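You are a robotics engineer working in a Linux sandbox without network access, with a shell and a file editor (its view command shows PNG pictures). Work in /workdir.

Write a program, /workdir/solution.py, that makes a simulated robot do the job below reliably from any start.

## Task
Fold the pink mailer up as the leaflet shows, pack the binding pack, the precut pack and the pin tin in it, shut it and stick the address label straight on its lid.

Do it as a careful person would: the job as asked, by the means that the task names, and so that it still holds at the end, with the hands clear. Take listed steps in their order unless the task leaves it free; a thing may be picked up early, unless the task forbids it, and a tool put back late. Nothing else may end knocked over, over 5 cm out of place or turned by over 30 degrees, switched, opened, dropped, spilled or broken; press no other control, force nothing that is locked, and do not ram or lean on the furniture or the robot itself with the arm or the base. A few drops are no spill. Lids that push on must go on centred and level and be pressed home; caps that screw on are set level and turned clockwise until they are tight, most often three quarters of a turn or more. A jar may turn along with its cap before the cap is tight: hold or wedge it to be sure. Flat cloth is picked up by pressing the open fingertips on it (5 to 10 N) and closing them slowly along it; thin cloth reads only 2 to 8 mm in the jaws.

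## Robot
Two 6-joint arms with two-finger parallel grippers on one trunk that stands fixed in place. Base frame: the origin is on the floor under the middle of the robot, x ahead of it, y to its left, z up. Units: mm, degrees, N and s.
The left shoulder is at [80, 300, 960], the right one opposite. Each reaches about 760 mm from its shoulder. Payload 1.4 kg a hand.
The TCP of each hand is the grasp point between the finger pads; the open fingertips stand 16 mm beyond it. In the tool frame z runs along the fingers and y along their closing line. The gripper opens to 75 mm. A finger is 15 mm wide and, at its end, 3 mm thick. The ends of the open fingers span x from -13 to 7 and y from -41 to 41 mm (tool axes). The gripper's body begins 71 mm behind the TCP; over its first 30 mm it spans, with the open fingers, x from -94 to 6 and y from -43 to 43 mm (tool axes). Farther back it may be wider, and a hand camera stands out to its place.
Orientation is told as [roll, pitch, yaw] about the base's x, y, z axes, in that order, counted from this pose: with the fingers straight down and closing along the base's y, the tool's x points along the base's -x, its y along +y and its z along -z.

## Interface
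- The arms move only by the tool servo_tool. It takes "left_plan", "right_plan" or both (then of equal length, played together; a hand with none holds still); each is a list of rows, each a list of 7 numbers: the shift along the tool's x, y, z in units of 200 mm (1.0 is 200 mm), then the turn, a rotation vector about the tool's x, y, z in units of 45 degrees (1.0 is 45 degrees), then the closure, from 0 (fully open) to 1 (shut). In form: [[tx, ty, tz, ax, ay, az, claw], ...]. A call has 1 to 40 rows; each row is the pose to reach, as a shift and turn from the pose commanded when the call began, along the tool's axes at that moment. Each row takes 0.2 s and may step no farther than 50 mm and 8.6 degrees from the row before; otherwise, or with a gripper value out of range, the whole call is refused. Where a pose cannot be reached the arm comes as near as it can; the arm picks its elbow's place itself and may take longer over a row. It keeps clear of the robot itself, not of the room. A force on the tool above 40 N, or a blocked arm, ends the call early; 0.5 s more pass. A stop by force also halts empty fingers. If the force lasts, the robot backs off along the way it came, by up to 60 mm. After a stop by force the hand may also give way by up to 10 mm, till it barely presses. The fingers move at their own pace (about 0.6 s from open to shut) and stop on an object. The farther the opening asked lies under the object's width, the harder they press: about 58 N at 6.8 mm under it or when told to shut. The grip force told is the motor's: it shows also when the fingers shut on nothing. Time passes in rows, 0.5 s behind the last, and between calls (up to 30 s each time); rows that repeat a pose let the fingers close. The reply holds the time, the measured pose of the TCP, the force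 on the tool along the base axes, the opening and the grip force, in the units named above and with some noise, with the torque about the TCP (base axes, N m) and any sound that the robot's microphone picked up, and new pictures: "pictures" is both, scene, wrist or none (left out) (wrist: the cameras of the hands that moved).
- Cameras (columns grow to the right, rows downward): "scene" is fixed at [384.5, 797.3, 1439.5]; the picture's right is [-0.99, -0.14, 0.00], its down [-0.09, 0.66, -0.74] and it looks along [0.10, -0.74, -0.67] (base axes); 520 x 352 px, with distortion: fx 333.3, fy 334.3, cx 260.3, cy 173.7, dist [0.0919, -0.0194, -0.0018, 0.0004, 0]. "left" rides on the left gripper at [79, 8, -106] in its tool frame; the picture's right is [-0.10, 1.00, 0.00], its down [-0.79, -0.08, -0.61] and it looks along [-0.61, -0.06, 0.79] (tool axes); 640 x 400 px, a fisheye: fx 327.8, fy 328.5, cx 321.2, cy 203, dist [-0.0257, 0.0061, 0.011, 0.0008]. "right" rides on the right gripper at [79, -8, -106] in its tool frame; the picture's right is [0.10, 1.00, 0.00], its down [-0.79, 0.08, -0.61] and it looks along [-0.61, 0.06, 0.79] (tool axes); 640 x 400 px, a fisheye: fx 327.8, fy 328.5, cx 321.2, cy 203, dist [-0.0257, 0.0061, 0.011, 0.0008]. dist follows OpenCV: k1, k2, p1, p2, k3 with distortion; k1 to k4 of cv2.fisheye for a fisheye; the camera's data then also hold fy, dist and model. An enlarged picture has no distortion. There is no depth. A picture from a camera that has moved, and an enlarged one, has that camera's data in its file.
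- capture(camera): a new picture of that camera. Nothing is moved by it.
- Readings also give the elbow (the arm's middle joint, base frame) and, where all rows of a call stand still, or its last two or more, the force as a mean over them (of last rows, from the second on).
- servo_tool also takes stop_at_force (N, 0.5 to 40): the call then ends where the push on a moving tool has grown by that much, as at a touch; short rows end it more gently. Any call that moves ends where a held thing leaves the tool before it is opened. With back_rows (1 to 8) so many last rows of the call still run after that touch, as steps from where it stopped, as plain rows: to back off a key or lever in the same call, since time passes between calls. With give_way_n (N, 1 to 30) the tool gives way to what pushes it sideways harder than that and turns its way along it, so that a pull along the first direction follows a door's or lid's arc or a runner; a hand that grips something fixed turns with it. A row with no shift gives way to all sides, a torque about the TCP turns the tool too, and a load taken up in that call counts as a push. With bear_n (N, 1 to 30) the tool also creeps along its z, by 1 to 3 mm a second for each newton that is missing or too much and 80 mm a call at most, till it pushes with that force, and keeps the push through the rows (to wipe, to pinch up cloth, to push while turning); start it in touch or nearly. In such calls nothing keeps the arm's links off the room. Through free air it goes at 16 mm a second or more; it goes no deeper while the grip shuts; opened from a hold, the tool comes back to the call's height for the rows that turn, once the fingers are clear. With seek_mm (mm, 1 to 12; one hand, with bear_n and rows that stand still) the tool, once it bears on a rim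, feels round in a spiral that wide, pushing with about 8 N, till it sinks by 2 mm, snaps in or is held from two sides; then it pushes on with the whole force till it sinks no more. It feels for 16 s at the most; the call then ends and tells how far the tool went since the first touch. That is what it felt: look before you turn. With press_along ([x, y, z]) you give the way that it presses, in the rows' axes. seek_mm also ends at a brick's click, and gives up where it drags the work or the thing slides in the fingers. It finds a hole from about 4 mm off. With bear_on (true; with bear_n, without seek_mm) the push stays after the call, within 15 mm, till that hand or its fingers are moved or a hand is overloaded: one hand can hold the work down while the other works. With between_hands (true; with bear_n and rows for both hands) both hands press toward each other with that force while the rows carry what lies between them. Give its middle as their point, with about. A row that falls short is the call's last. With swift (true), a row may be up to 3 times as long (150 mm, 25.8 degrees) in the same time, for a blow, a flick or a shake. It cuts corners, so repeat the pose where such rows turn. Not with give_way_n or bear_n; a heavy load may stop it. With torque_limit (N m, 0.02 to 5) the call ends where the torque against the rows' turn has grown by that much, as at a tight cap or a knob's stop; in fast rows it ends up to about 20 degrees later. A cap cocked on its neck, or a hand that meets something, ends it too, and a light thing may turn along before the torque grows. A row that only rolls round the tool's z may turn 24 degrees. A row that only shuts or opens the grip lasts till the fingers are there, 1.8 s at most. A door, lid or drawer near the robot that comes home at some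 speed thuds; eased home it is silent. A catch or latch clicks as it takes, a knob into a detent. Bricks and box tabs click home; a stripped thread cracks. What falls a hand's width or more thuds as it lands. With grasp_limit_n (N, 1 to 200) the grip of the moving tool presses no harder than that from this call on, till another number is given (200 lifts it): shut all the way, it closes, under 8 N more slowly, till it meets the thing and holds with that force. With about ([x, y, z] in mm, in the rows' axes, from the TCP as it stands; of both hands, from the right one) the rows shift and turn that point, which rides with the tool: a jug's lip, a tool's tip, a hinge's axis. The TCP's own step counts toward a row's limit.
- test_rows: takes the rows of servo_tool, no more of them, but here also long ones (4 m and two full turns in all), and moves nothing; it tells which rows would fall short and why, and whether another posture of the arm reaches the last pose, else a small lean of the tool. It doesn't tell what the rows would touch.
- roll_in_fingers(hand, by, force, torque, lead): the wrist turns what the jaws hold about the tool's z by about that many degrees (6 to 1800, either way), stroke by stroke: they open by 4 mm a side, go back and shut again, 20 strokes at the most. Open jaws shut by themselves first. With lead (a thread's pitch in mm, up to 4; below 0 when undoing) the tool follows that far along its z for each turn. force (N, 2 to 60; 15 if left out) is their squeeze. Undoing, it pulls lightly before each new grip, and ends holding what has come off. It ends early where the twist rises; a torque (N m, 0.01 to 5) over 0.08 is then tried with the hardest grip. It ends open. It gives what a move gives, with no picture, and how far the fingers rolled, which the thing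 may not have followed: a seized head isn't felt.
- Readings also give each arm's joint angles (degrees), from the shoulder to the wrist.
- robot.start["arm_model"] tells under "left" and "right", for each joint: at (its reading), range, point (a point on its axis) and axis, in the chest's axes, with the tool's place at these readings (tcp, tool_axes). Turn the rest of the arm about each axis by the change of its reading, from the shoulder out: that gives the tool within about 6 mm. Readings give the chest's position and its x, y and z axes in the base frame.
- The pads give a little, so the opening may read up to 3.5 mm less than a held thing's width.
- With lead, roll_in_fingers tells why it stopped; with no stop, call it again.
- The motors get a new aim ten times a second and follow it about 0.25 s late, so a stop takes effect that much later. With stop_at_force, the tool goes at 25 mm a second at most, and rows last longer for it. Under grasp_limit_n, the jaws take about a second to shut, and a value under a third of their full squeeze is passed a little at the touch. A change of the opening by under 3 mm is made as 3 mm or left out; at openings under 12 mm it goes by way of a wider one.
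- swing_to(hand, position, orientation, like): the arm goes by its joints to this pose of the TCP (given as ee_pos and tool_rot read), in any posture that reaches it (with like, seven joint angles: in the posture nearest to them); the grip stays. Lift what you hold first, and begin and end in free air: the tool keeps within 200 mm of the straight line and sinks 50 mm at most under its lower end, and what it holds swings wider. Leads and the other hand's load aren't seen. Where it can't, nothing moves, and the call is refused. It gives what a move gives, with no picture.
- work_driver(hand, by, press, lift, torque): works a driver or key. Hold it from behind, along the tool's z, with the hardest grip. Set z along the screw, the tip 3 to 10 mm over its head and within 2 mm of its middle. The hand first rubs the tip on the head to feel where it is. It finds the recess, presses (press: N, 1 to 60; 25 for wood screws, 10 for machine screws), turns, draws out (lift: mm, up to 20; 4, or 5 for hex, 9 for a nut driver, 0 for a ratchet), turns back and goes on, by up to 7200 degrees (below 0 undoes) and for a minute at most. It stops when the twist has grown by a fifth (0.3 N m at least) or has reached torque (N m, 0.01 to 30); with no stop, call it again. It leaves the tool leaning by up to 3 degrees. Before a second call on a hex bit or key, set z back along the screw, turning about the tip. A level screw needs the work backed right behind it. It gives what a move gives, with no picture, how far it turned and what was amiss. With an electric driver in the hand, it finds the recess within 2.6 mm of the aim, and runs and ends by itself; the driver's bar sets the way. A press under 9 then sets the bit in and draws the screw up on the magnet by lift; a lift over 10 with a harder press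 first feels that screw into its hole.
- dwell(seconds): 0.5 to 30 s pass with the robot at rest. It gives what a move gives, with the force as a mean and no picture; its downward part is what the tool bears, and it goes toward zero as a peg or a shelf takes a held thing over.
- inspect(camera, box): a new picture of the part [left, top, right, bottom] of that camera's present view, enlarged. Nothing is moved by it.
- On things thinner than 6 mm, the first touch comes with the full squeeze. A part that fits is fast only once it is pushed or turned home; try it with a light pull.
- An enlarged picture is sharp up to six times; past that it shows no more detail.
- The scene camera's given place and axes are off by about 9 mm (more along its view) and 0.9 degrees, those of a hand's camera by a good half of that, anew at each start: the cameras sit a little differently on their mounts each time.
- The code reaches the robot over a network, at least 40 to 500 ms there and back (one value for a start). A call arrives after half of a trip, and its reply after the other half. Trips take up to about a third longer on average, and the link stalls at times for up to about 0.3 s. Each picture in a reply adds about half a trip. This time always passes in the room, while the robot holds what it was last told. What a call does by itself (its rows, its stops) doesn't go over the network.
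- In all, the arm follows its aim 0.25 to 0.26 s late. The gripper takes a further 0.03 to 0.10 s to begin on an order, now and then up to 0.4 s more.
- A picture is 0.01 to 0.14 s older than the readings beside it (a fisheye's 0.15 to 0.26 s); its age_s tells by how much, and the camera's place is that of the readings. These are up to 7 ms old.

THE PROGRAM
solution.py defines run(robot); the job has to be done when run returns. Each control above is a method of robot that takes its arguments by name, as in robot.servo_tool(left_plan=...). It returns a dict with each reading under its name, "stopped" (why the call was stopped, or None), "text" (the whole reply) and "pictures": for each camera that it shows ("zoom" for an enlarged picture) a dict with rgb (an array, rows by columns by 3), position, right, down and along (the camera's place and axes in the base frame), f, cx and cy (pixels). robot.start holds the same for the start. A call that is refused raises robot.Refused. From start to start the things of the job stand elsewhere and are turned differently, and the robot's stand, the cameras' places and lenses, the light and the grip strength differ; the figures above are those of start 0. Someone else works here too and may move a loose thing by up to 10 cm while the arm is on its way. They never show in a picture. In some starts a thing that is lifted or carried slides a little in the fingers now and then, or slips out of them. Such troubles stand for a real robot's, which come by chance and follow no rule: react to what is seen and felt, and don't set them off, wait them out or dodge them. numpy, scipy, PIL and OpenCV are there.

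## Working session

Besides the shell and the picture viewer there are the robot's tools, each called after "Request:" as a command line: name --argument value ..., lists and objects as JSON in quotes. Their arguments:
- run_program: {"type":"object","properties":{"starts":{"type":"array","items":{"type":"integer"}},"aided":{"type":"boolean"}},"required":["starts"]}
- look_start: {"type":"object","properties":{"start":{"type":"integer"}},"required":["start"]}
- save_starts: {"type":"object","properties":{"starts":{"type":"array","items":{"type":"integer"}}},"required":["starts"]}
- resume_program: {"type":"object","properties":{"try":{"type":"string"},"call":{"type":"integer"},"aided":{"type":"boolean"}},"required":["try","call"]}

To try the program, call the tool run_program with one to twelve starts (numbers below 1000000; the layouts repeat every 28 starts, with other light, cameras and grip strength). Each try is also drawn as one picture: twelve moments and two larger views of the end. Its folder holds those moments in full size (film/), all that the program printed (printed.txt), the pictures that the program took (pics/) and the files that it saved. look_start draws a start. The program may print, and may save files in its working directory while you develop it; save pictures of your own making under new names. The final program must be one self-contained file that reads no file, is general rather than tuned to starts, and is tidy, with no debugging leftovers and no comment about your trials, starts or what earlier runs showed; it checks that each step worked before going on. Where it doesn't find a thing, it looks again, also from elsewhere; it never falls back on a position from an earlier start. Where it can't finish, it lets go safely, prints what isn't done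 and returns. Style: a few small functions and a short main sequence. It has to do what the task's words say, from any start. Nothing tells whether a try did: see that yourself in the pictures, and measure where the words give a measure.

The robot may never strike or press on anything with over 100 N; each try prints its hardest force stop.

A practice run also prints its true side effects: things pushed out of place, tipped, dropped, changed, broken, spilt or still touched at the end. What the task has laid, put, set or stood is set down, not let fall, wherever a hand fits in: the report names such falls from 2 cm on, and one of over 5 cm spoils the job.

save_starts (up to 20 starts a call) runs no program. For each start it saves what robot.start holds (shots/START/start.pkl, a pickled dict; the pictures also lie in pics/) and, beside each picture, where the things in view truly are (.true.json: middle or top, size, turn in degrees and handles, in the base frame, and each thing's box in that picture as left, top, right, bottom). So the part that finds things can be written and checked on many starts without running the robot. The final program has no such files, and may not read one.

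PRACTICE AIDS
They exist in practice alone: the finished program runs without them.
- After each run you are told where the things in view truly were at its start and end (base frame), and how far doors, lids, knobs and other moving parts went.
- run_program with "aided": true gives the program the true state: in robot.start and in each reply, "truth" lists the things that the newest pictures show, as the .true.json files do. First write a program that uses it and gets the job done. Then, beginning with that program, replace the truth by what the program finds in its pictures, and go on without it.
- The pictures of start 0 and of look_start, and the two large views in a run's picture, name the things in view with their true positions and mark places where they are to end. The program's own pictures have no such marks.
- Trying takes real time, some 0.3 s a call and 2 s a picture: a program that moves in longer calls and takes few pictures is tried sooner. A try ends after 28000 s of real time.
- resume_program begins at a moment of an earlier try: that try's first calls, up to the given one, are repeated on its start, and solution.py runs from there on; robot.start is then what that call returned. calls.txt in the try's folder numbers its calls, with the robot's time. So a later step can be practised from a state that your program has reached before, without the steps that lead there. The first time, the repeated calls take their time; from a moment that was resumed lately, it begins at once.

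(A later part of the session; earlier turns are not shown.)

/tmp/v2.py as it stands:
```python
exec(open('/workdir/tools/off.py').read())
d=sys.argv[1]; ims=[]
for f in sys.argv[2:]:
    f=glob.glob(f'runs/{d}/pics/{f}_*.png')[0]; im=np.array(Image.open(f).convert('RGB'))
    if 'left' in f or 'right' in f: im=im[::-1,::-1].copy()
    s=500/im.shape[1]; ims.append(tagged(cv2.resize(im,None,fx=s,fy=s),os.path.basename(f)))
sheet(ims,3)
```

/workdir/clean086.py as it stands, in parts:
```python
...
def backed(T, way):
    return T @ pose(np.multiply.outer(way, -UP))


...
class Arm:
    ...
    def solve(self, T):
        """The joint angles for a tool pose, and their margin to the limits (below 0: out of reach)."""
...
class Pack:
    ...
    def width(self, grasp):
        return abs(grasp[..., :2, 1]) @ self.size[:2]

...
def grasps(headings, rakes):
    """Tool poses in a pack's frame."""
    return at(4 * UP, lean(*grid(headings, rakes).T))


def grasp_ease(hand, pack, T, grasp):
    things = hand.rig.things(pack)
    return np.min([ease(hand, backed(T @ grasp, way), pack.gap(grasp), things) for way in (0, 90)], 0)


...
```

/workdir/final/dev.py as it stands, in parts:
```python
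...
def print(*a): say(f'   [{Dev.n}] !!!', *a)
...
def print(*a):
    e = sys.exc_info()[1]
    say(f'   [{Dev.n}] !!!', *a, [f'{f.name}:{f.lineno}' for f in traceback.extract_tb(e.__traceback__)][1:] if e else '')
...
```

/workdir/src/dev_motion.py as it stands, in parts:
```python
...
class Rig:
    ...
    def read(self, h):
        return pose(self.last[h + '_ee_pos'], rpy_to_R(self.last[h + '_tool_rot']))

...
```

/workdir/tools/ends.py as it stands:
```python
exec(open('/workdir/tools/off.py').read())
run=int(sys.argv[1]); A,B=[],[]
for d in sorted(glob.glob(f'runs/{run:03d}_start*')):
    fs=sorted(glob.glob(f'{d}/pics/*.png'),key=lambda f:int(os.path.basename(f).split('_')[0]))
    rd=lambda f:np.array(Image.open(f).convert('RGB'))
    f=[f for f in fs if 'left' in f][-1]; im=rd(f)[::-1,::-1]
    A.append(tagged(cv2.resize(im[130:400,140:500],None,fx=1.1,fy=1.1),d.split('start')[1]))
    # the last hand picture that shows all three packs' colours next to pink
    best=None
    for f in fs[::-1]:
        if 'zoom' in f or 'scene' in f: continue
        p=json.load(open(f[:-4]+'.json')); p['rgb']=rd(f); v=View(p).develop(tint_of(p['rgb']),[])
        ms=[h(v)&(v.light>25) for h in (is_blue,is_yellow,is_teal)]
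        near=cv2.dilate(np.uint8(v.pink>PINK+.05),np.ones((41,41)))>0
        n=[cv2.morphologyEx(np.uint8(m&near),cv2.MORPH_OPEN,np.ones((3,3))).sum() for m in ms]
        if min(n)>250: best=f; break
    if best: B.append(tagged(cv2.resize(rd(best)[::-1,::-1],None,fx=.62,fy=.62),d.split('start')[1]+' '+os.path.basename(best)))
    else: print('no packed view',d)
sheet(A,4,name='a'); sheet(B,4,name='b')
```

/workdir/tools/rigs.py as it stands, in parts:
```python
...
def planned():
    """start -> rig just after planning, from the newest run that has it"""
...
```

Request:
run_program --starts '[134,136,137,138,139,140,141,142,143,144,145,146]'

```text
start 134: the program ran to its end; ended at 1861 s after 958 calls; force stops 0; side effects: none; picture: runs/086_start134/film.png
truly, at the start (base frame, mm): pink mailer middle [410.0, 107.0, 741.0], turned -94.0 degrees; binding pack middle [388.0, -349.0, 748.0], turned -93.0 degrees; pink mailer inside top [414.0, 107.0, 742.0], turned -94.0 degrees; precut pack middle [647.0, 326.0, 748.0], turned -62.0 degrees; pin tin middle [411.0, 309.0, 750.0], turned -84.0 degrees; address label middle [641.0, -189.0, 815.0], turned -118.0 degrees; cone pin middle [460.0, -575.0, 784.0], turned -90.0 degrees; cone pin middle [505.0, -575.0, 784.0], turned -90.0 degrees; thread guide middle [535.0, -478.0, 753.0], turned -180.0 degrees; cone pin middle [550.0, -575.0, 784.0], turned -90.0 degrees; square mast middle [600.0, -575.0, 834.0], turned -90.0 degrees; pink mailer front wall middle [321.0, 113.0, 741.0], turned to 0.0 degrees (shut 90.0, open 0.0); pink mailer left front ear middle [331.0, 230.0, 741.0], turned to -0.0 degrees (shut 90.0, open 0.0); pink mailer left outer wall middle [419.0, 231.0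, 741.0], turned to -0.0 degrees (shut 90.0, open 0.0); pink mailer left wall top middle [422.0, 264.0, 741.0], turned to -0.0 degrees (shut 90.0, open 0.0); pink mailer right front ear middle [314.0, -3.0, 741.0], turned to -0.0 degrees (shut 90.0, open 0.0)
truly, at the end (base frame, mm): address label middle [445.0, -58.0, 802.0], turned -74.0 degrees; cone pin middle [460.0, -575.0, 784.0], turned -90.0 degrees
truly, parts that move: pink mailer front wall turns from 90 (shut) to 0 (open) degrees: 0 at the start, 0 to 137.2 on the way, 89.3 at the end; pink mailer left front ear turns from 90 (shut) to 0 (open) degrees: -0 at the start, -0.5 to 146.4 on the way, 90 at the end; pink mailer left outer wall turns from 90 (shut) to 0 (open) degrees: -0 at the start, -7.4 to 90.4 on the way, 89.6 at the end; pink mailer left wall top turns from 90 (shut) to 0 (open) degrees: -0 at the start, -10.5 to 103.4 on the way, 87.9 at the end; pink mailer right front ear turns from 90 (shut) to 0 (open) degrees: -0 at the start, -0.5 to 145.7 on the way, 89.5 at the end; pink mailer left inner wall turns from 90 (shut) to 0 (open) degrees: -0 at the start, -10.8 to 103.2 on the way, 91.5 at the end; pink mailer left back ear turns from 90 (shut) to 0 (open) degrees: 0 at the start, -79.9 to 142.2 on the way, 89.5 at the end; pink mailer back wall turns from 90 (shut) to 0 (open) degrees: -0 at the start, -1.7 to 166.7 on the way, 91.1 at the end
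The mailer is packed, shut and labelled.

start 136: the program ran to its end; ended at 1805 s after 954 calls; force stops 0; side effects: none; picture: runs/086_start136/film.png
truly, at the start (base frame, mm): pink mailer middle [418.0, -95.0, 741.0], turned -96.0 degrees; binding pack middle [470.0, -377.0, 748.0], turned 119.0 degrees; pink mailer inside top [422.0, -96.0, 742.0], turned -96.0 degrees; precut pack middle [350.0, 247.0, 748.0], turned -153.0 degrees; pin tin middle [545.0, 120.0, 748.0], turned 16.0 degrees; address label middle [575.0, -387.0, 815.0], turned -123.0 degrees; pink mailer right inner wall middle [399.0, -285.0, 741.0], turned to 0.0 degrees (shut 90.0, open 0.0); pink mailer right wall top middle [403.0, -252.0, 741.0], turned to 0.0 degrees (shut 90.0, open 0.0); pink mailer left front ear middle [342.0, 30.0, 741.0], turned to -0.0 degrees (shut 90.0, open 0.0); pink mailer right outer wall middle [406.0, -219.0, 741.0], turned to -0.0 degrees (shut 90.0, open 0.0); pink mailer right front ear middle [319.0, -203.0, 741.0], turned to -0.0 degrees (shut 90.0, open 0.0); pink mailer front wall middle [329.0, -87.0, 741.0], turned to 0.0 degrees (shut 90.0, open 0.0); pink mailer right back ear middle [494.0, -220.0, 741.0], turned to 0.0 degrees (shut 90.0, open 0.0); pink mailer left outer wall middle [430.0, 29.0, 741.0], turned to -0.0 degrees (shut 90.0, open 0.0); pink mailer left wall top middle [433.0, 62.0, 741.0], turned to 0.0 degrees (shut 90.0, open 0.0); pink mailer left inner wall middle [436.0, 94.0, 741.0], turned to 0.0 degrees (shut 90.0, open 0.0)
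truly, at the end (base frame, mm): address label middle [434.0, -59.0, 802.0], turned -78.0 degrees; cone pin middle [410.0, -675.0, 784.0], turned -90.0 degrees
truly, parts that move: pink mailer right inner wall turns from 90 (shut) to 0 (open) degrees: 0 at the start, 0 to 106.9 on the way, 91.5 at the end; pink mailer right wall top turns from 90 (shut) to 0 (open) degrees: 0 at the start, 0 to 104.1 on the way, 87.9 at the end; pink mailer left front ear turns from 90 (shut) to 0 (open) degrees: -0 at the start, -2.1 to 146.9 on the way, 89.5 at the end; pink mailer right outer wall turns from 90 (shut) to 0 (open) degrees: -0 at the start, -0 to 90.4 on the way, 89.6 at the end; pink mailer right front ear turns from 90 (shut) to 0 (open) degrees: -0 at the start, -1.5 to 147.5 on the way, 89.5 at the end; pink mailer front wall turns from 90 (shut) to 0 (open) degrees: 0 at the start, 0 to 138.4 on the way, 89.3 at the end; pink mailer right back ear turns from 90 (shut) to 0 (open) degrees: 0 at the start, -80.5 to 143.1 on the way, 89.5 at the end; pink mailer left outer wall turns from 90 (shut) to 0 (open) degrees: -0 at the start, -8 to 90.4 on the way, 89.6 at the end
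The mailer is packed, shut and labelled.

start 137: the program ran to its end; ended at 1805 s after 964 calls; force stops 0; side effects: none; picture: runs/086_start137/film.png
truly, at the start (base frame, mm): pink mailer middle [511.0, 158.0, 741.0], turned 133.0 degrees; binding pack middle [526.0, -163.0, 748.0], turned -35.0 degrees; pink mailer inside top [509.0, 155.0, 742.0], turned 133.0 degrees; precut pack middle [539.0, 403.0, 748.0], turned -169.0 degrees; pin tin middle [719.0, 289.0, 748.0], turned 128.0 degrees; address label middle [703.0, -185.0, 815.0], turned -96.0 degrees; pink mailer right wall top middle [404.0, 274.0, 741.0], turned to -0.0 degrees (shut 90.0, open 0.0); pink mailer right outer wall middle [427.0, 250.0, 741.0], turned to -0.0 degrees (shut 90.0, open 0.0); pink mailer right back ear middle [368.0, 184.0, 741.0], turned to 0.0 degrees (shut 90.0, open 0.0); pink mailer right inner wall middle [382.0, 298.0, 741.0], turned to -0.0 degrees (shut 90.0, open 0.0); pink mailer right front ear middle [497.0, 304.0, 741.0], turned to -0.0 degrees (shut 90.0, open 0.0); pink mailer right lid wing middle [306.0, 116.0, 741.0], turned to 0.0 degrees (shut 90.0, open 0.0); pink mailer back wall middle [446.0, 97.0, 741.0], turned to -0.0 degrees (shut 90.0, open 0.0); pink mailer front wall middle [577.0, 219.0, 741.0], turned to 0.0 degrees (shut 90.0, open 0.0); pink mailer lid middle [381.0, 38.0, 741.0], turned to -0.0 degrees (shut 90.0, open 0.0); cone pin middle [510.0, -525.0, 784.0], turned -90.0 degrees
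truly, at the end (base frame, mm): address label middle [427.0, -1.0, 802.0], turned -78.0 degrees
truly, parts that move: pink mailer right wall top turns from 90 (shut) to 0 (open) degrees: -0 at the start, -0 to 104.1 on the way, 88.2 at the end; pink mailer right outer wall turns from 90 (shut) to 0 (open) degrees: -0 at the start, -0 to 90.4 on the way, 89.6 at the end; pink mailer right back ear turns from 90 (shut) to 0 (open) degrees: 0 at the start, -79 to 142.5 on the way, 89.5 at the end; pink mailer right inner wall turns from 90 (shut) to 0 (open) degrees: -0 at the start, -0 to 107.9 on the way, 91.1 at the end; pink mailer right front ear turns from 90 (shut) to 0 (open) degrees: -0 at the start, -1.4 to 147.5 on the way, 89.5 at the end; pink mailer right lid wing turns from 90 (shut) to 0 (open) degrees: 0 at the start, 0 to 154 on the way, 91.9 at the end; pink mailer back wall turns from 90 (shut) to 0 (open) degrees: -0 at the start, -2.7 to 130.3 on the way, 91 at the end; pink mailer front wall turns from 90 (shut) to 0 (open) degrees: 0 at the start, 0 to 138 on the way, 89.3 at the end
The mailer is packed, shut and labelled.

start 138: the program ran to its end; ended at 1999 s after 1084 calls; force stops 0; side effects: none; picture: runs/086_start138/film.png
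truly, at the start (base frame, mm): pink mailer middle [325.0, 30.0, 741.0], turned -82.0 degrees; binding pack middle [301.0, -320.0, 748.0], turned -119.0 degrees; pink mailer inside top [329.0, 31.0, 742.0], turned -82.0 degrees; precut pack middle [403.0, 320.0, 748.0], turned -30.0 degrees; pin tin middle [500.0, 272.0, 748.0], turned 75.0 degrees; address label middle [511.0, -244.0, 815.0], turned -81.0 degrees; pink mailer right outer wall middle [343.0, -93.0, 741.0], turned to -0.0 degrees (shut 90.0, open 0.0); pink mailer left outer wall middle [307.0, 153.0, 741.0], turned to -0.0 degrees (shut 90.0, open 0.0); pink mailer right wall top middle [348.0, -126.0, 741.0], turned to 0.0 degrees (shut 90.0, open 0.0); pink mailer right front ear middle [255.0, -98.0, 741.0], turned to -0.0 degrees (shut 90.0, open 0.0); pink mailer left wall top middle [302.0, 186.0, 741.0], turned to 0.0 degrees (shut 90.0, open 0.0); pink mailer right inner wall middle [353.0, -158.0, 741.0], turned to 0.0 degrees (shut 90.0, open 0.0); pink mailer left back ear middle [395.0, 159.0, 741.0], turned to 0.0 degrees (shut 90.0, open 0.0); pink mailer left front ear middle [221.0, 133.0, 741.0], turned to -0.0 degrees (shut 90.0, open 0.0); pink mailer left inner wall middle [298.0, 219.0, 741.0], turned to 0.0 degrees (shut 90.0, open 0.0); pink mailer right back ear middle [429.0, -73.0, 741.0], turned to 0.0 degrees (shut 90.0, open 0.0)
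truly, at the end (base frame, mm): address label middle [421.0, -66.0, 802.0], turned -66.0 degrees; cone pin middle [360.0, -525.0, 784.0], turned -90.0 degrees; cone pin middle [405.0, -525.0, 784.0], turned -90.0 degrees; cone pin middle [450.0, -525.0, 784.0], turned -90.0 degrees
truly, parts that move: pink mailer right outer wall turns from 90 (shut) to 0 (open) degrees: -0 at the start, -0 to 90.4 on the way, 89.6 at the end; pink mailer left outer wall turns from 90 (shut) to 0 (open) degrees: -0 at the start, -8.2 to 90.4 on the way, 89.6 at the end; pink mailer right wall top turns from 90 (shut) to 0 (open) degrees: 0 at the start, 0 to 104.1 on the way, 88.4 at the end; pink mailer right front ear turns from 90 (shut) to 0 (open) degrees: -0 at the start, -0.5 to 145.1 on the way, 89.5 at the end; pink mailer left wall top turns from 90 (shut) to 0 (open) degrees: 0 at the start, -12.7 to 103.3 on the way, 89.7 at the end; pink mailer right inner wall turns from 90 (shut) to 0 (open) degrees: 0 at the start, 0 to 106.8 on the way, 91 at the end; pink mailer left back ear turns from 90 (shut) to 0 (open) degrees: 0 at the start, -79.9 to 143.5 on the way, 89.5 at the end; pink mailer left front ear turns from 90 (shut) to 0 (open) degrees: -0 at the start, -0.6 to 148.5 on the way, 89.5 at the end
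the precut pack is not between the fingers
stopped in row 5 (left hand): the held thing left the tool; the commanded pose is now the measured one
stopped in row 5 (left hand): the held thing left the tool; the commanded pose is now the measured one
The mailer is packed, shut and labelled.

start 139: the program ran to its end; ended at 1854 s after 953 calls; force stops 0; side effects: none; picture: runs/086_start139/film.png
truly, at the start (base frame, mm): pink mailer middle [421.0, -76.0, 741.0], turned -65.0 degrees; binding pack middle [416.0, -397.0, 748.0], turned 78.0 degrees; pink mailer inside top [425.0, -74.0, 742.0], turned -65.0 degrees; precut pack middle [631.0, 191.0, 748.0], turned -82.0 degrees; pin tin middle [471.0, 300.0, 748.0], turned 11.0 degrees; address label middle [595.0, -379.0, 815.0], turned -84.0 degrees; pink mailer right front ear middle [392.0, -219.0, 741.0], turned to -0.0 degrees (shut 90.0, open 0.0); pink mailer front wall middle [340.0, -114.0, 741.0], turned to 0.0 degrees (shut 90.0, open 0.0); pink mailer right outer wall middle [474.0, -188.0, 741.0], turned to -0.0 degrees (shut 90.0, open 0.0); pink mailer right wall top middle [489.0, -218.0, 741.0], turned to 0.0 degrees (shut 90.0, open 0.0); pink mailer right inner wall middle [503.0, -248.0, 741.0], turned to 0.0 degrees (shut 90.0, open 0.0); pink mailer left inner wall middle [339.0, 97.0, 741.0], turned to 0.0 degrees (shut 90.0, open 0.0); pink mailer left front ear middle [291.0, -8.0, 741.0], turned to -0.0 degrees (shut 90.0, open 0.0); pink mailer left wall top middle [353.0, 67.0, 741.0], turned to 0.0 degrees (shut 90.0, open 0.0); pink mailer left outer wall middle [368.0, 37.0, 741.0], turned to -0.0 degrees (shut 90.0, open 0.0); pink mailer right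 back ear middle [550.0, -144.0, 741.0], turned to 0.0 degrees (shut 90.0, open 0.0)
truly, at the end (base frame, mm): address label middle [421.0, -26.0, 802.0], turned -75.0 degrees; cone pin middle [460.0, -625.0, 784.0], turned -90.0 degrees
truly, parts that move: pink mailer right front ear turns from 90 (shut) to 0 (open) degrees: -0 at the start, -2.7 to 145.8 on the way, 89.5 at the end; pink mailer front wall turns from 90 (shut) to 0 (open) degrees: 0 at the start, 0 to 138.7 on the way, 89.3 at the end; pink mailer right outer wall turns from 90 (shut) to 0 (open) degrees: -0 at the start, -0 to 90.4 on the way, 89.6 at the end; pink mailer right wall top turns from 90 (shut) to 0 (open) degrees: 0 at the start, 0 to 104 on the way, 87.2 at the end; pink mailer right inner wall turns from 90 (shut) to 0 (open) degrees: 0 at the start, 0 to 106.8 on the way, 92.1 at the end; pink mailer left inner wall turns from 90 (shut) to 0 (open) degrees: 0 at the start, -11.9 to 107.1 on the way, 91.1 at the end; pink mailer left front ear turns from 90 (shut) to 0 (open) degrees: -0 at the start, -2.7 to 150.6 on the way, 90.1 at the end; pink mailer left wall top turns from 90 (shut) to 0 (open) degrees: 0 at the start, -11.6 to 103.4 on the way, 88.2 at the end
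the pin tin is not between the fingers
The mailer is packed, shut and labelled.

start 140: the program ran to its end; ended at 2147 s after 1014 calls; force stops 0; side effects: none; picture: runs/086_start140/film.png
truly, at the start (base frame, mm): pink mailer middle [422.0, 185.0, 741.0], turned -55.0 degrees; binding pack middle [431.0, -166.0, 748.0], turned -86.0 degrees; pink mailer inside top [426.0, 188.0, 742.0], turned -55.0 degrees; precut pack middle [394.0, 427.0, 748.0], turned -115.0 degrees; pin tin middle [560.0, 399.0, 750.0], turned 129.0 degrees; address label middle [585.0, -149.0, 815.0], turned -86.0 degrees; pink mailer right front ear middle [416.0, 39.0, 741.0], turned to -0.0 degrees (shut 90.0, open 0.0); pink mailer front wall middle [349.0, 135.0, 741.0], turned to 0.0 degrees (shut 90.0, open 0.0); pink mailer left front ear middle [284.0, 232.0, 741.0], turned to -0.0 degrees (shut 90.0, open 0.0); pink mailer left wall top middle [333.0, 315.0, 741.0], turned to -0.0 degrees (shut 90.0, open 0.0); pink mailer left inner wall middle [314.0, 342.0, 741.0], turned to -0.0 degrees (shut 90.0, open 0.0); pink mailer left outer wall middle [352.0, 288.0, 741.0], turned to 0.0 degrees (shut 90.0, open 0.0); pink mailer right outer wall middle [493.0, 83.0, 741.0], turned to -0.0 degrees (shut 90.0, open 0.0); pink mailer right wall top middle [512.0, 56.0, 741.0], turned to -0.0 degrees (shut 90.0, open 0.0); pink mailer left back ear middle [428.0, 332.0, 741.0], turned to 0.0 degrees (shut 90.0, open 0.0); pink mailer right inner wall middle [531.0, 28.0, 741.0], turned to -0.0 degrees (shut 90.0, open 0.0)
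truly, at the end (base frame, mm): address label middle [432.0, -79.0, 802.0], turned -80.0 degrees; cone pin middle [460.0, -525.0, 784.0], turned -90.0 degrees
truly, parts that move: pink mailer right front ear turns from 90 (shut) to 0 (open) degrees: -0 at the start, -0.2 to 147.1 on the way, 89.5 at the end; pink mailer front wall turns from 90 (shut) to 0 (open) degrees: 0 at the start, 0 to 136.6 on the way, 89.3 at the end; pink mailer left front ear turns from 90 (shut) to 0 (open) degrees: -0 at the start, -0.6 to 146.7 on the way, 89.5 at the end; pink mailer left wall top turns from 90 (shut) to 0 (open) degrees: -0 at the start, -13 to 103.6 on the way, 88.7 at the end; pink mailer left inner wall turns from 90 (shut) to 0 (open) degrees: -0 at the start, -13.3 to 108 on the way, 90.6 at the end; pink mailer left outer wall turns from 90 (shut) to 0 (open) degrees: 0 at the start, -7.4 to 90.4 on the way, 89.6 at the end; pink mailer right outer wall turns from 90 (shut) to 0 (open) degrees: -0 at the start, -0 to 90.4 on the way, 89.6 at the end; pink mailer right wall top turns from 90 (shut) to 0 (open) degrees: -0 at the start, -0 to 104.1 on the way, 87.9 at the end
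The mailer is packed, shut and labelled.

start 141: the program ran to its end; ended at 1977 s after 970 calls; force stops 0; side effects: none; picture: runs/086_start141/film.png
truly, at the start (base frame, mm): pink mailer middle [480.0, 1.0, 741.0], turned 49.0 degrees; binding pack middle [279.0, -338.0, 748.0], turned 44.0 degrees; pink mailer inside top [477.0, 3.0, 742.0], turned 49.0 degrees; precut pack middle [478.0, 221.0, 748.0], turned -22.0 degrees; pin tin middle [502.0, 304.0, 748.0], turned -93.0 degrees; address label middle [485.0, -406.0, 815.0], turned -124.0 degrees; pink mailer lid middle [345.0, 117.0, 741.0], turned to 0.0 degrees (shut 90.0, open 0.0); pink mailer tuck flap middle [281.0, 172.0, 741.0], turned to -0.0 degrees (shut 90.0, open 0.0); pink mailer left lid wing middle [274.0, 35.0, 741.0], turned to 0.0 degrees (shut 90.0, open 0.0); pink mailer back wall middle [412.0, 59.0, 741.0], turned to -0.0 degrees (shut 90.0, open 0.0); pink mailer right lid wing middle [415.0, 200.0, 741.0], turned to 0.0 degrees (shut 90.0, open 0.0); pink mailer left inner wall middle [356.0, -144.0, 741.0], turned to 0.0 degrees (shut 90.0, open 0.0); pink mailer left back ear middle [338.0, -31.0, 741.0], turned to 0.0 degrees (shut 90.0, open 0.0); pink mailer left wall top middle [378.0, -119.0, 741.0], turned to 0.0 degrees (shut 90.0, open 0.0); pink mailer left outer wall middle [399.0, -94.0, 741.0], turned to -0.0 degrees (shut 90.0, open 0.0); pink mailer right back ear middle [490.0, 147.0, 741.0], turned to 0.0 degrees (shut 90.0, open 0.0)
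truly, at the end (base frame, mm): pink mailer middle [441.0, -31.0, 741.0], turned -80.0 degrees; address label middle [441.0, -35.0, 802.0], turned -79.0 degrees; cone pin middle [360.0, -675.0, 784.0], turned -90.0 degrees; cone pin middle [405.0, -675.0, 784.0], turned -90.0 degrees; thread guide middle [435.0, -578.0, 753.0], turned -180.0 degrees; cone pin middle [450.0, -675.0, 784.0], turned -90.0 degrees
truly, parts that move: pink mailer lid turns from 90 (shut) to 0 (open) degrees: 0 at the start, -84 to 91.1 on the way, 91 at the end; pink mailer tuck flap turns from 90 (shut) to 0 (open) degrees: -0 at the start, -0 to 121.5 on the way, 88.6 at the end; pink mailer left lid wing turns from 90 (shut) to 0 (open) degrees: 0 at the start, 0 to 152.8 on the way, 91.2 at the end; pink mailer back wall turns from 90 (shut) to 0 (open) degrees: -0 at the start, -3.2 to 132.3 on the way, 91 at the end; pink mailer right lid wing turns from 90 (shut) to 0 (open) degrees: 0 at the start, 0 to 151.2 on the way, 90.4 at the end; pink mailer left inner wall turns from 90 (shut) to 0 (open) degrees: 0 at the start, -12.8 to 104.7 on the way, 90.7 at the end; pink mailer left back ear turns from 90 (shut) to 0 (open) degrees: 0 at the start, -79.5 to 143.6 on the way, 89.5 at the end; pink mailer left wall top turns from 90 (shut) to 0 (open) degrees: 0 at the start, -12.3 to 103.7 on the way, 88.6 at the end
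The mailer is packed, shut and labelled.

start 142: the program ran to its end; ended at 1784 s after 949 calls; force stops 0; side effects: none; picture: runs/086_start142/film.png
truly, at the start (base frame, mm): pink mailer middle [444.0, 93.0, 741.0], turned -124.0 degrees; binding pack middle [422.0, -274.0, 748.0], turned 105.0 degrees; pink mailer inside top [448.0, 91.0, 742.0], turned -124.0 degrees; precut pack middle [611.0, 369.0, 748.0], turned -4.0 degrees; pin tin middle [496.0, 356.0, 748.0], turned 121.0 degrees; address label middle [644.0, -234.0, 815.0], turned -81.0 degrees; pink mailer right inner wall middle [337.0, -64.0, 741.0], turned to 0.0 degrees (shut 90.0, open 0.0); pink mailer right wall top middle [355.0, -37.0, 741.0], turned to 0.0 degrees (shut 90.0, open 0.0); pink mailer right outer wall middle [374.0, -10.0, 741.0], turned to -0.0 degrees (shut 90.0, open 0.0); pink mailer right back ear middle [451.0, -53.0, 741.0], turned to 0.0 degrees (shut 90.0, open 0.0); pink mailer right front ear middle [306.0, 46.0, 741.0], turned to -0.0 degrees (shut 90.0, open 0.0); pink mailer right lid wing middle [531.0, -98.0, 741.0], turned to 0.0 degrees (shut 90.0, open 0.0); pink mailer back wall middle [518.0, 42.0, 741.0], turned to -0.0 degrees (shut 90.0, open 0.0); pink mailer front wall middle [371.0, 143.0, 741.0], turned to 0.0 degrees (shut 90.0, open 0.0); pink mailer lid middle [591.0, -8.0, 741.0], turned to -0.0 degrees (shut 90.0, open 0.0); pink mailer left front ear middle [438.0, 239.0, 741.0], turned to -0.0 degrees (shut 90.0, open 0.0)
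truly, at the end (base frame, mm): address label middle [440.0, -75.0, 802.0], turned -76.0 degrees
truly, parts that move: pink mailer right inner wall turns from 90 (shut) to 0 (open) degrees: 0 at the start, 0 to 106.8 on the way, 91.5 at the end; pink mailer right wall top turns from 90 (shut) to 0 (open) degrees: 0 at the start, 0 to 104.1 on the way, 87.8 at the end; pink mailer right outer wall turns from 90 (shut) to 0 (open) degrees: -0 at the start, -0 to 90.4 on the way, 89.6 at the end; pink mailer right back ear turns from 90 (shut) to 0 (open) degrees: 0 at the start, -78.8 to 140.6 on the way, 89.5 at the end; pink mailer right front ear turns from 90 (shut) to 0 (open) degrees: -0 at the start, -0.3 to 145.9 on the way, 89.5 at the end; pink mailer right lid wing turns from 90 (shut) to 0 (open) degrees: 0 at the start, 0 to 149.5 on the way, 89.3 at the end; pink mailer back wall turns from 90 (shut) to 0 (open) degrees: -0 at the start, -0.8 to 121.2 on the way, 91.1 at the end; pink mailer front wall turns from 90 (shut) to 0 (open) degrees: 0 at the start, 0 to 137 on the way, 89.3 at the end
The mailer is packed, shut and labelled.

start 143: the program ran to its end; ended at 1788 s after 935 calls; force stops 0; side effects: none; picture: runs/086_start143/film.png
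truly, at the start (base frame, mm): pink mailer middle [418.0, 45.0, 741.0], turned -67.0 degrees; binding pack middle [386.0, -326.0, 748.0], turned -99.0 degrees; pink mailer inside top [422.0, 47.0, 742.0], turned -67.0 degrees; precut pack middle [388.0, 339.0, 748.0], turned -50.0 degrees; pin tin middle [493.0, 287.0, 748.0], turned -81.0 degrees; address label middle [609.0, -232.0, 815.0], turned -79.0 degrees; pink mailer left front ear middle [292.0, 119.0, 741.0], turned to -0.0 degrees (shut 90.0, open 0.0); pink mailer left wall top middle [357.0, 191.0, 741.0], turned to 0.0 degrees (shut 90.0, open 0.0); pink mailer left outer wall middle [370.0, 160.0, 741.0], turned to -0.0 degrees (shut 90.0, open 0.0); pink mailer left inner wall middle [344.0, 221.0, 741.0], turned to 0.0 degrees (shut 90.0, open 0.0); pink mailer front wall middle [336.0, 11.0, 741.0], turned to 0.0 degrees (shut 90.0, open 0.0); pink mailer right front ear middle [382.0, -97.0, 741.0], turned to -0.0 degrees (shut 90.0, open 0.0); pink mailer left back ear middle [454.0, 187.0, 741.0], turned to 0.0 degrees (shut 90.0, open 0.0); pink mailer right outer wall middle [466.0, -69.0, 741.0], turned to -0.0 degrees (shut 90.0, open 0.0); pink mailer back wall middle [501.0, 80.0, 741.0], turned to -0.0 degrees (shut 90.0, open 0.0); pink mailer right wall top middle [479.0, -100.0, 741.0], turned to 0.0 degrees (shut 90.0, open 0.0)
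truly, at the end (base frame, mm): address label middle [446.0, -51.0, 802.0], turned -76.0 degrees; cone pin middle [410.0, -575.0, 784.0], turned -90.0 degrees; cone pin middle [455.0, -575.0, 784.0], turned -90.0 degrees
truly, parts that move: pink mailer left front ear turns from 90 (shut) to 0 (open) degrees: -0 at the start, -3.7 to 147.8 on the way, 89.5 at the end; pink mailer left wall top turns from 90 (shut) to 0 (open) degrees: 0 at the start, -11 to 103.3 on the way, 89.4 at the end; pink mailer left outer wall turns from 90 (shut) to 0 (open) degrees: -0 at the start, -7.5 to 90.4 on the way, 89.6 at the end; pink mailer left inner wall turns from 90 (shut) to 0 (open) degrees: 0 at the start, -11.2 to 107.7 on the way, 90 at the end; pink mailer front wall turns from 90 (shut) to 0 (open) degrees: 0 at the start, 0 to 139.4 on the way, 89.4 at the end; pink mailer right front ear turns from 90 (shut) to 0 (open) degrees: -0 at the start, -1.2 to 148.7 on the way, 89.5 at the end; pink mailer left back ear turns from 90 (shut) to 0 (open) degrees: 0 at the start, -80.3 to 142.5 on the way, 89.5 at the end; pink mailer right outer wall turns from 90 (shut) to 0 (open) degrees: -0 at the start, -0 to 90.4 on the way, 89.6 at the end
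The mailer is packed, shut and labelled.

start 144: the program ran to its end; ended at 1923 s after 969 calls; force stops 0; side effects: none; picture: runs/086_start144/film.png
truly, at the start (base frame, mm): pink mailer middle [437.0, 52.0, 741.0], turned -52.0 degrees; binding pack middle [590.0, -334.0, 748.0], turned -160.0 degrees; pink mailer inside top [440.0, 54.0, 742.0], turned -52.0 degrees; precut pack middle [613.0, 144.0, 750.0], turned -99.0 degrees; pin tin middle [562.0, 261.0, 750.0], turned 102.0 degrees; address label middle [694.0, -376.0, 815.0], turned -89.0 degrees; cone pin middle [460.0, -675.0, 784.0], turned -90.0 degrees; thread guide middle [535.0, -578.0, 753.0], turned -180.0 degrees; pink mailer left inner wall middle [319.0, 201.0, 741.0], turned to -0.0 degrees (shut 90.0, open 0.0); pink mailer left wall top middle [339.0, 175.0, 741.0], turned to -0.0 degrees (shut 90.0, open 0.0); cone pin middle [550.0, -675.0, 784.0], turned -90.0 degrees; pink mailer left back ear middle [433.0, 198.0, 741.0], turned to 0.0 degrees (shut 90.0, open 0.0); pink mailer left lid wing middle [510.0, 248.0, 741.0], turned to 0.0 degrees (shut 90.0, open 0.0); pink mailer left outer wall middle [360.0, 149.0, 741.0], turned to 0.0 degrees (shut 90.0, open 0.0); square mast middle [600.0, -675.0, 834.0], turned -90.0 degrees
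truly, at the end (base frame, mm): address label middle [437.0, -49.0, 802.0], turned -76.0 degrees
truly, parts that move: pink mailer left inner wall turns from 90 (shut) to 0 (open) degrees: -0 at the start, -11.5 to 107.3 on the way, 91 at the end; pink mailer left wall top turns from 90 (shut) to 0 (open) degrees: -0 at the start, -11.3 to 103.2 on the way, 88.3 at the end; pink mailer left back ear turns from 90 (shut) to 0 (open) degrees: 0 at the start, -80 to 141.9 on the way, 89.5 at the end; pink mailer left lid wing turns from 90 (shut) to 0 (open) degrees: 0 at the start, 0 to 151.3 on the way, 90.4 at the end; pink mailer left outer wall turns from 90 (shut) to 0 (open) degrees: 0 at the start, -7.7 to 90.4 on the way, 89.6 at the end; pink mailer left front ear turns from 90 (shut) to 0 (open) degrees: -0 at the start, -2.1 to 146.9 on the way, 89.5 at the end; pink mailer back wall turns from 90 (shut) to 0 (open) degrees: -0 at the start, -0.8 to 130.1 on the way, 90.9 at the end; pink mailer front wall turns from 90 (shut) to 0 (open) degrees: 0 at the start, 0 to 138.3 on the way, 89.4 at the end
stopped in row 4 (left hand): the held thing left the tool; the commanded pose is now the measured one
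The mailer is packed, shut and labelled.

start 145: the program ran to its end; ended at 1808 s after 974 calls; force stops 0; side effects: none; picture: runs/086_start145/film.png
truly, at the start (base frame, mm): pink mailer middle [442.0, -127.0, 741.0], turned -95.0 degrees; binding pack middle [499.0, -459.0, 748.0], turned 156.0 degrees; pink mailer inside top [446.0, -128.0, 742.0], turned -95.0 degrees; precut pack middle [550.0, 180.0, 748.0], turned -150.0 degrees; pin tin middle [643.0, 91.0, 748.0], turned 71.0 degrees; address label middle [668.0, -369.0, 815.0], turned -89.0 degrees; pink mailer right inner wall middle [425.0, -317.0, 741.0], turned to 0.0 degrees (shut 90.0, open 0.0); pink mailer right front ear middle [344.0, -235.0, 741.0], turned to -0.0 degrees (shut 90.0, open 0.0); pink mailer right wall top middle [428.0, -284.0, 741.0], turned to 0.0 degrees (shut 90.0, open 0.0); pink mailer right outer wall middle [431.0, -251.0, 741.0], turned to -0.0 degrees (shut 90.0, open 0.0)
truly, at the end (base frame, mm): address label middle [446.0, -32.0, 802.0], turned -82.0 degrees
truly, parts that move: pink mailer right inner wall turns from 90 (shut) to 0 (open) degrees: 0 at the start, 0 to 107 on the way, 91.7 at the end; pink mailer right front ear turns from 90 (shut) to 0 (open) degrees: -0 at the start, -0.1 to 145.3 on the way, 89.5 at the end; pink mailer right wall top turns from 90 (shut) to 0 (open) degrees: 0 at the start, 0 to 104.1 on the way, 87.6 at the end; pink mailer right outer wall turns from 90 (shut) to 0 (open) degrees: -0 at the start, -0 to 90.4 on the way, 89.6 at the end; pink mailer left front ear turns from 90 (shut) to 0 (open) degrees: -0 at the start, -0.4 to 147 on the way, 89.5 at the end; pink mailer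 left wall top turns from 90 (shut) to 0 (open) degrees: 0 at the start, -9.9 to 103.6 on the way, 87.9 at the end; pink mailer left outer wall turns from 90 (shut) to 0 (open) degrees: -0 at the start, -6.9 to 90.4 on the way, 89.6 at the end; pink mailer left inner wall turns from 90 (shut) to 0 (open) degrees: 0 at the start, -10.2 to 107.9 on the way, 91.5 at the end
the binding pack is not between the fingers
The mailer is packed, shut and labelled.

start 146: the program ran to its end; ended at 1928 s after 960 calls; force stops 0; side effects: none; picture: runs/086_start146/film.png
truly, at the start (base frame, mm): pink mailer middle [416.0, -35.0, 741.0], turned -96.0 degrees; binding pack middle [692.0, -236.0, 748.0], turned 172.0 degrees; pink mailer inside top [420.0, -35.0, 742.0], turned -96.0 degrees; precut pack middle [578.0, 164.0, 748.0], turned 55.0 degrees; pin tin middle [446.0, 248.0, 748.0], turned 6.0 degrees; address label middle [584.0, -418.0, 815.0], turned -53.0 degrees; pink mailer right wall top middle [399.0, -191.0, 741.0], turned to 0.0 degrees (shut 90.0, open 0.0); pink mailer right inner wall middle [395.0, -224.0, 741.0], turned to 0.0 degrees (shut 90.0, open 0.0); pink mailer right front ear middle [316.0, -141.0, 741.0], turned to -0.0 degrees (shut 90.0, open 0.0); pink mailer right outer wall middle [402.0, -158.0, 741.0], turned to -0.0 degrees (shut 90.0, open 0.0); pink mailer right back ear middle [490.0, -160.0, 741.0], turned to 0.0 degrees (shut 90.0, open 0.0); pink mailer front wall middle [327.0, -25.0, 741.0], turned to 0.0 degrees (shut 90.0, open 0.0); pink mailer back wall middle [505.0, -44.0, 741.0], turned to -0.0 degrees (shut 90.0, open 0.0); pink mailer right lid wing middle [582.0, -162.0, 741.0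], turned to 0.0 degrees (shut 90.0, open 0.0); pink mailer lid middle [593.0, -54.0, 741.0], turned to -0.0 degrees (shut 90.0, open 0.0); pink mailer left front ear middle [341.0, 91.0, 741.0], turned to -0.0 degrees (shut 90.0, open 0.0)
truly, at the end (base frame, mm): pink mailer middle [438.0, -49.0, 741.0], turned -77.0 degrees; address label middle [436.0, -46.0, 802.0], turned -77.0 degrees
truly, parts that move: pink mailer right wall top turns from 90 (shut) to 0 (open) degrees: 0 at the start, 0 to 104.1 on the way, 87.5 at the end; pink mailer right inner wall turns from 90 (shut) to 0 (open) degrees: 0 at the start, 0 to 108.1 on the way, 91.8 at the end; pink mailer right front ear turns from 90 (shut) to 0 (open) degrees: -0 at the start, -1.5 to 147.5 on the way, 89.5 at the end; pink mailer right outer wall turns from 90 (shut) to 0 (open) degrees: -0 at the start, -0 to 90.4 on the way, 89.6 at the end; pink mailer right back ear turns from 90 (shut) to 0 (open) degrees: 0 at the start, -78.4 to 146.3 on the way, 89.5 at the end; pink mailer front wall turns from 90 (shut) to 0 (open) degrees: 0 at the start, 0 to 138.3 on the way, 89.4 at the end; pink mailer back wall turns from 90 (shut) to 0 (open) degrees: -0 at the start, -1.1 to 118.4 on the way, 91 at the end; pink mailer right lid wing turns from 90 (shut) to 0 (open) degrees: 0 at the start, 0 to 153.6 on the way, 92 at the end
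the right hand cannot reach its work
The mailer is packed, shut and labelled.
```

```bash
cd /workdir; cmp solution.py clean086.py && echo same; python3 tools/ends.py 086
```

```text
same
```

View /workdir/view/a.png

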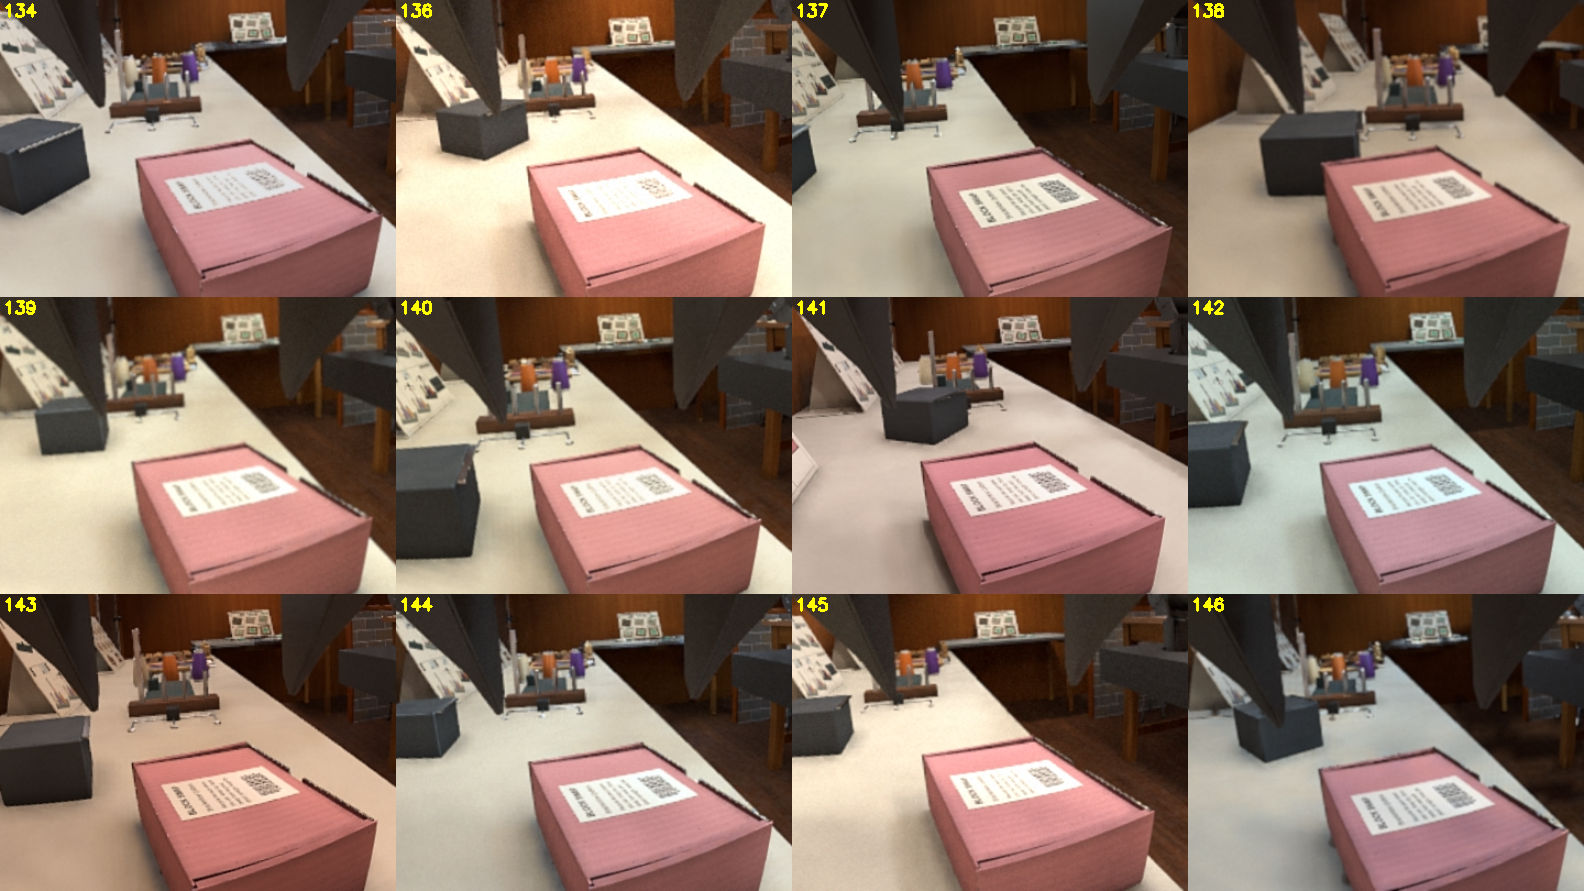

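View /workdir/view/b.png

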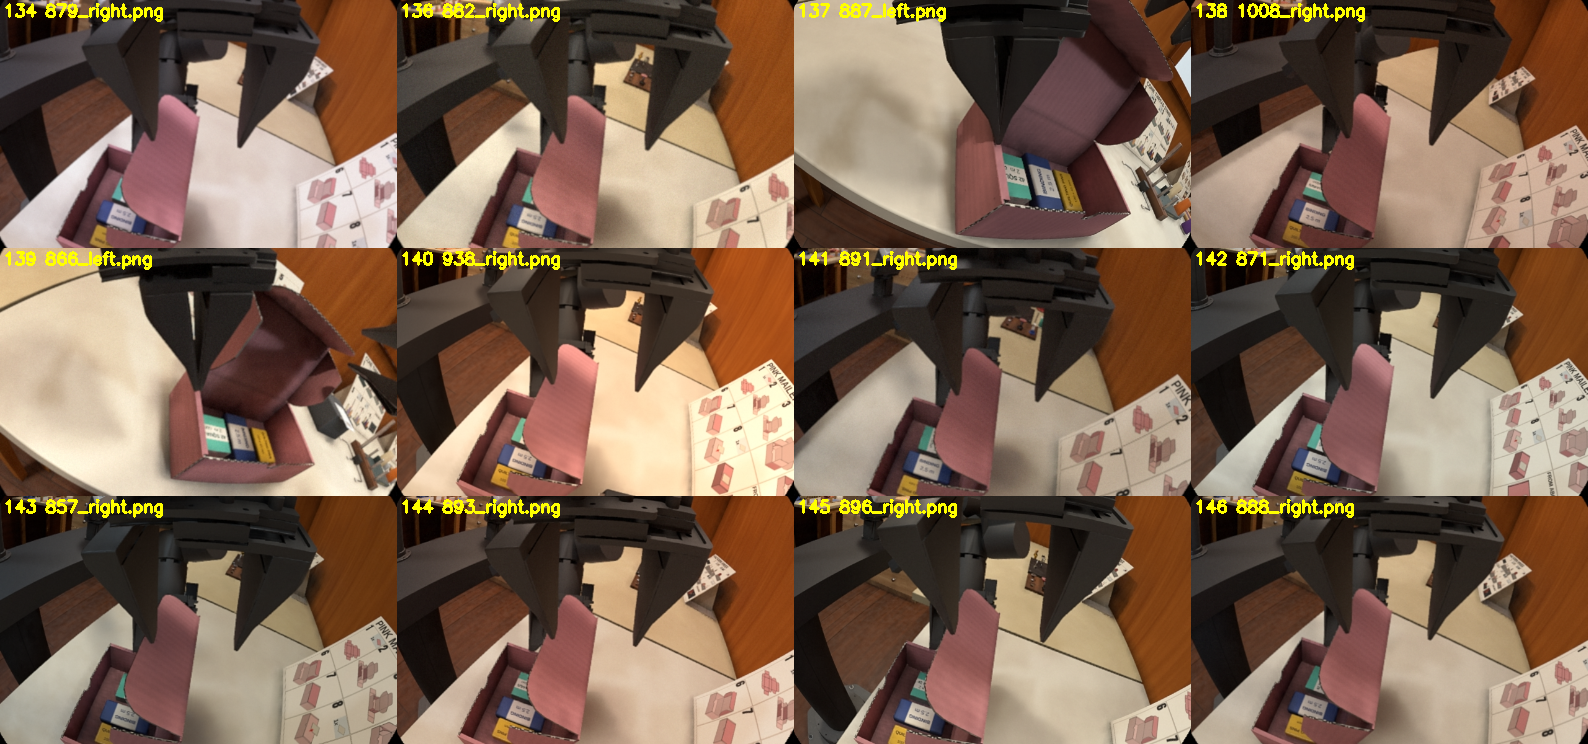

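```bash
cd /workdir; ls runs/086_start146/pics | grep png | sort -n | tr '\n' ' ' | sed 's/\.png//g'; echo; mkdir -p /tmp/dev && cat final/[a-z]_*.py final/dev.py exp/f30.py > /tmp/dev/solution.py; cat > /tmp/a5.py <<'E'
import sys; sys.path.insert(0,'/tmp/dev'); import solution
exec(open('/workdir/tools/rigs.py').read())
R=planned()
for st,rig in R.items():
    out=[]
    for pack in rig.packs:
        opts=[(grasp_ease(h,pack,pack.T,g),min(h.solve(backed(pack.T@g,w))[1] for w in (0,90))) for h in rig.hands for g in grasps(range(0,360,90),(0,15,30,45)) if pack.width(g)<62]
        e,m=max(opts)
        if e<0.7: out.append(f'{pack.name} {np.int32(pack.T[:2,3])} ease {e:.1f} margin {m:.1f}')
    if out: print(st,st%28,out)
E
cd /tmp && python3 /tmp/a5.py
```

```text
000_left 000_right 000_scene 006_scene 007_zoom 012_left 017_left 022_left 027_left 032_left 039_left 044_left 049_left 054_left 059_left 064_left 069_left 077_right 082_right 087_right 091_right 097_right 102_right 106_right 113_right 117_right 122_right 127_right 131_right 135_zoom 136_scene 140_left 145_left 151_left 158_right 162_right 168_right 171_scene 175_right 183_right 203_right 210_left 225_left 229_left 247_left 248_zoom 249_zoom 275_zoom 292_zoom 307_zoom 316_zoom 318_left 320_right 329_zoom 331_right 343_zoom 345_left 347_right 376_zoom 378_left 380_right 385_zoom 387_right 400_zoom 402_right 411_zoom 415_zoom 417_right 425_zoom 473_zoom 475_left 478_zoom 480_left 498_zoom 500_left 521_zoom 523_left 555_zoom 558_left 561_zoom 563_left 574_zoom 576_right 594_zoom 596_right 617_zoom 619_right 651_zoom 653_right 654_zoom 666_right 676_zoom 678_right 687_zoom 689_right 691_right 692_zoom 699_left 709_zoom 711_left 719_zoom 721_left 723_left 724_zoom 728_left 740_zoom 742_left 752_zoom 754_left 756_left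 757_zoom 760_zoom 762_left 771_zoom 773_right 774_scene 776_left 794_zoom 796_right 801_zoom 803_right 820_zoom 822_right 828_zoom 831_zoom 833_right 843_zoom 845_left 862_zoom 864_left 869_zoom 871_right 876_zoom 878_left 886_zoom 888_right 924_zoom 927_zoom 929_left 931_left 934_scene 938_right 942_right 952_zoom 954_right 957_zoom 959_left 962_left 982_zoom 984_left 1004_zoom 1007_zoom 1009_left 1011_left 
9 9 ['precut pack [214 278] ease 0.0 margin 17.9']
25 25 ['pin tin [708 289] ease 0.1 margin 0.5']
53 25 ['pin tin [708 290] ease -0.0 margin -0.3']
```

```bash
cd /workdir && awk '{printf "%s:%s:%s ", $1,$2,substr($4,1,4)} END{print ""}' <(sed -n 358,405p runs/086_start146/calls.txt); python3 /tmp/v2.py 086_start146 387 400 402 411 417 425
```

```text
358:741.5:serv 359:741.7:capt 360:743.7:serv 361:744.7:serv 362:745.6:swin 363:747.3:serv 364:748.8:serv 365:749.6:swin 366:756.7:serv 367:757.6:swin 368:757.8:insp 369:765.2:serv 370:766.0:swin 371:766.2:insp 372:767.6:serv 373:767.8:capt 374:769.2:serv 375:770.2:serv 376:771.3:serv 377:772.6:serv 378:775.6:serv 379:776.5:serv 380:780.1:serv 381:780.3:insp 382:785.5:serv 383:786.4:swin 384:788.1:serv 385:789.6:serv 386:791.2:serv 387:792.3:serv 388:794.6:serv 389:797.5:serv 390:799.2:serv 391:800.2:serv 392:801.1:serv 393:802.0:serv 394:802.8:serv 395:803.7:serv 396:804.6:serv 397:805.5:serv 398:806.4:serv 399:807.2:serv 400:808.1:serv 401:809.0:serv 402:809.8:serv 403:810.7:serv 404:811.6:serv 405:812.4:serv 
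```

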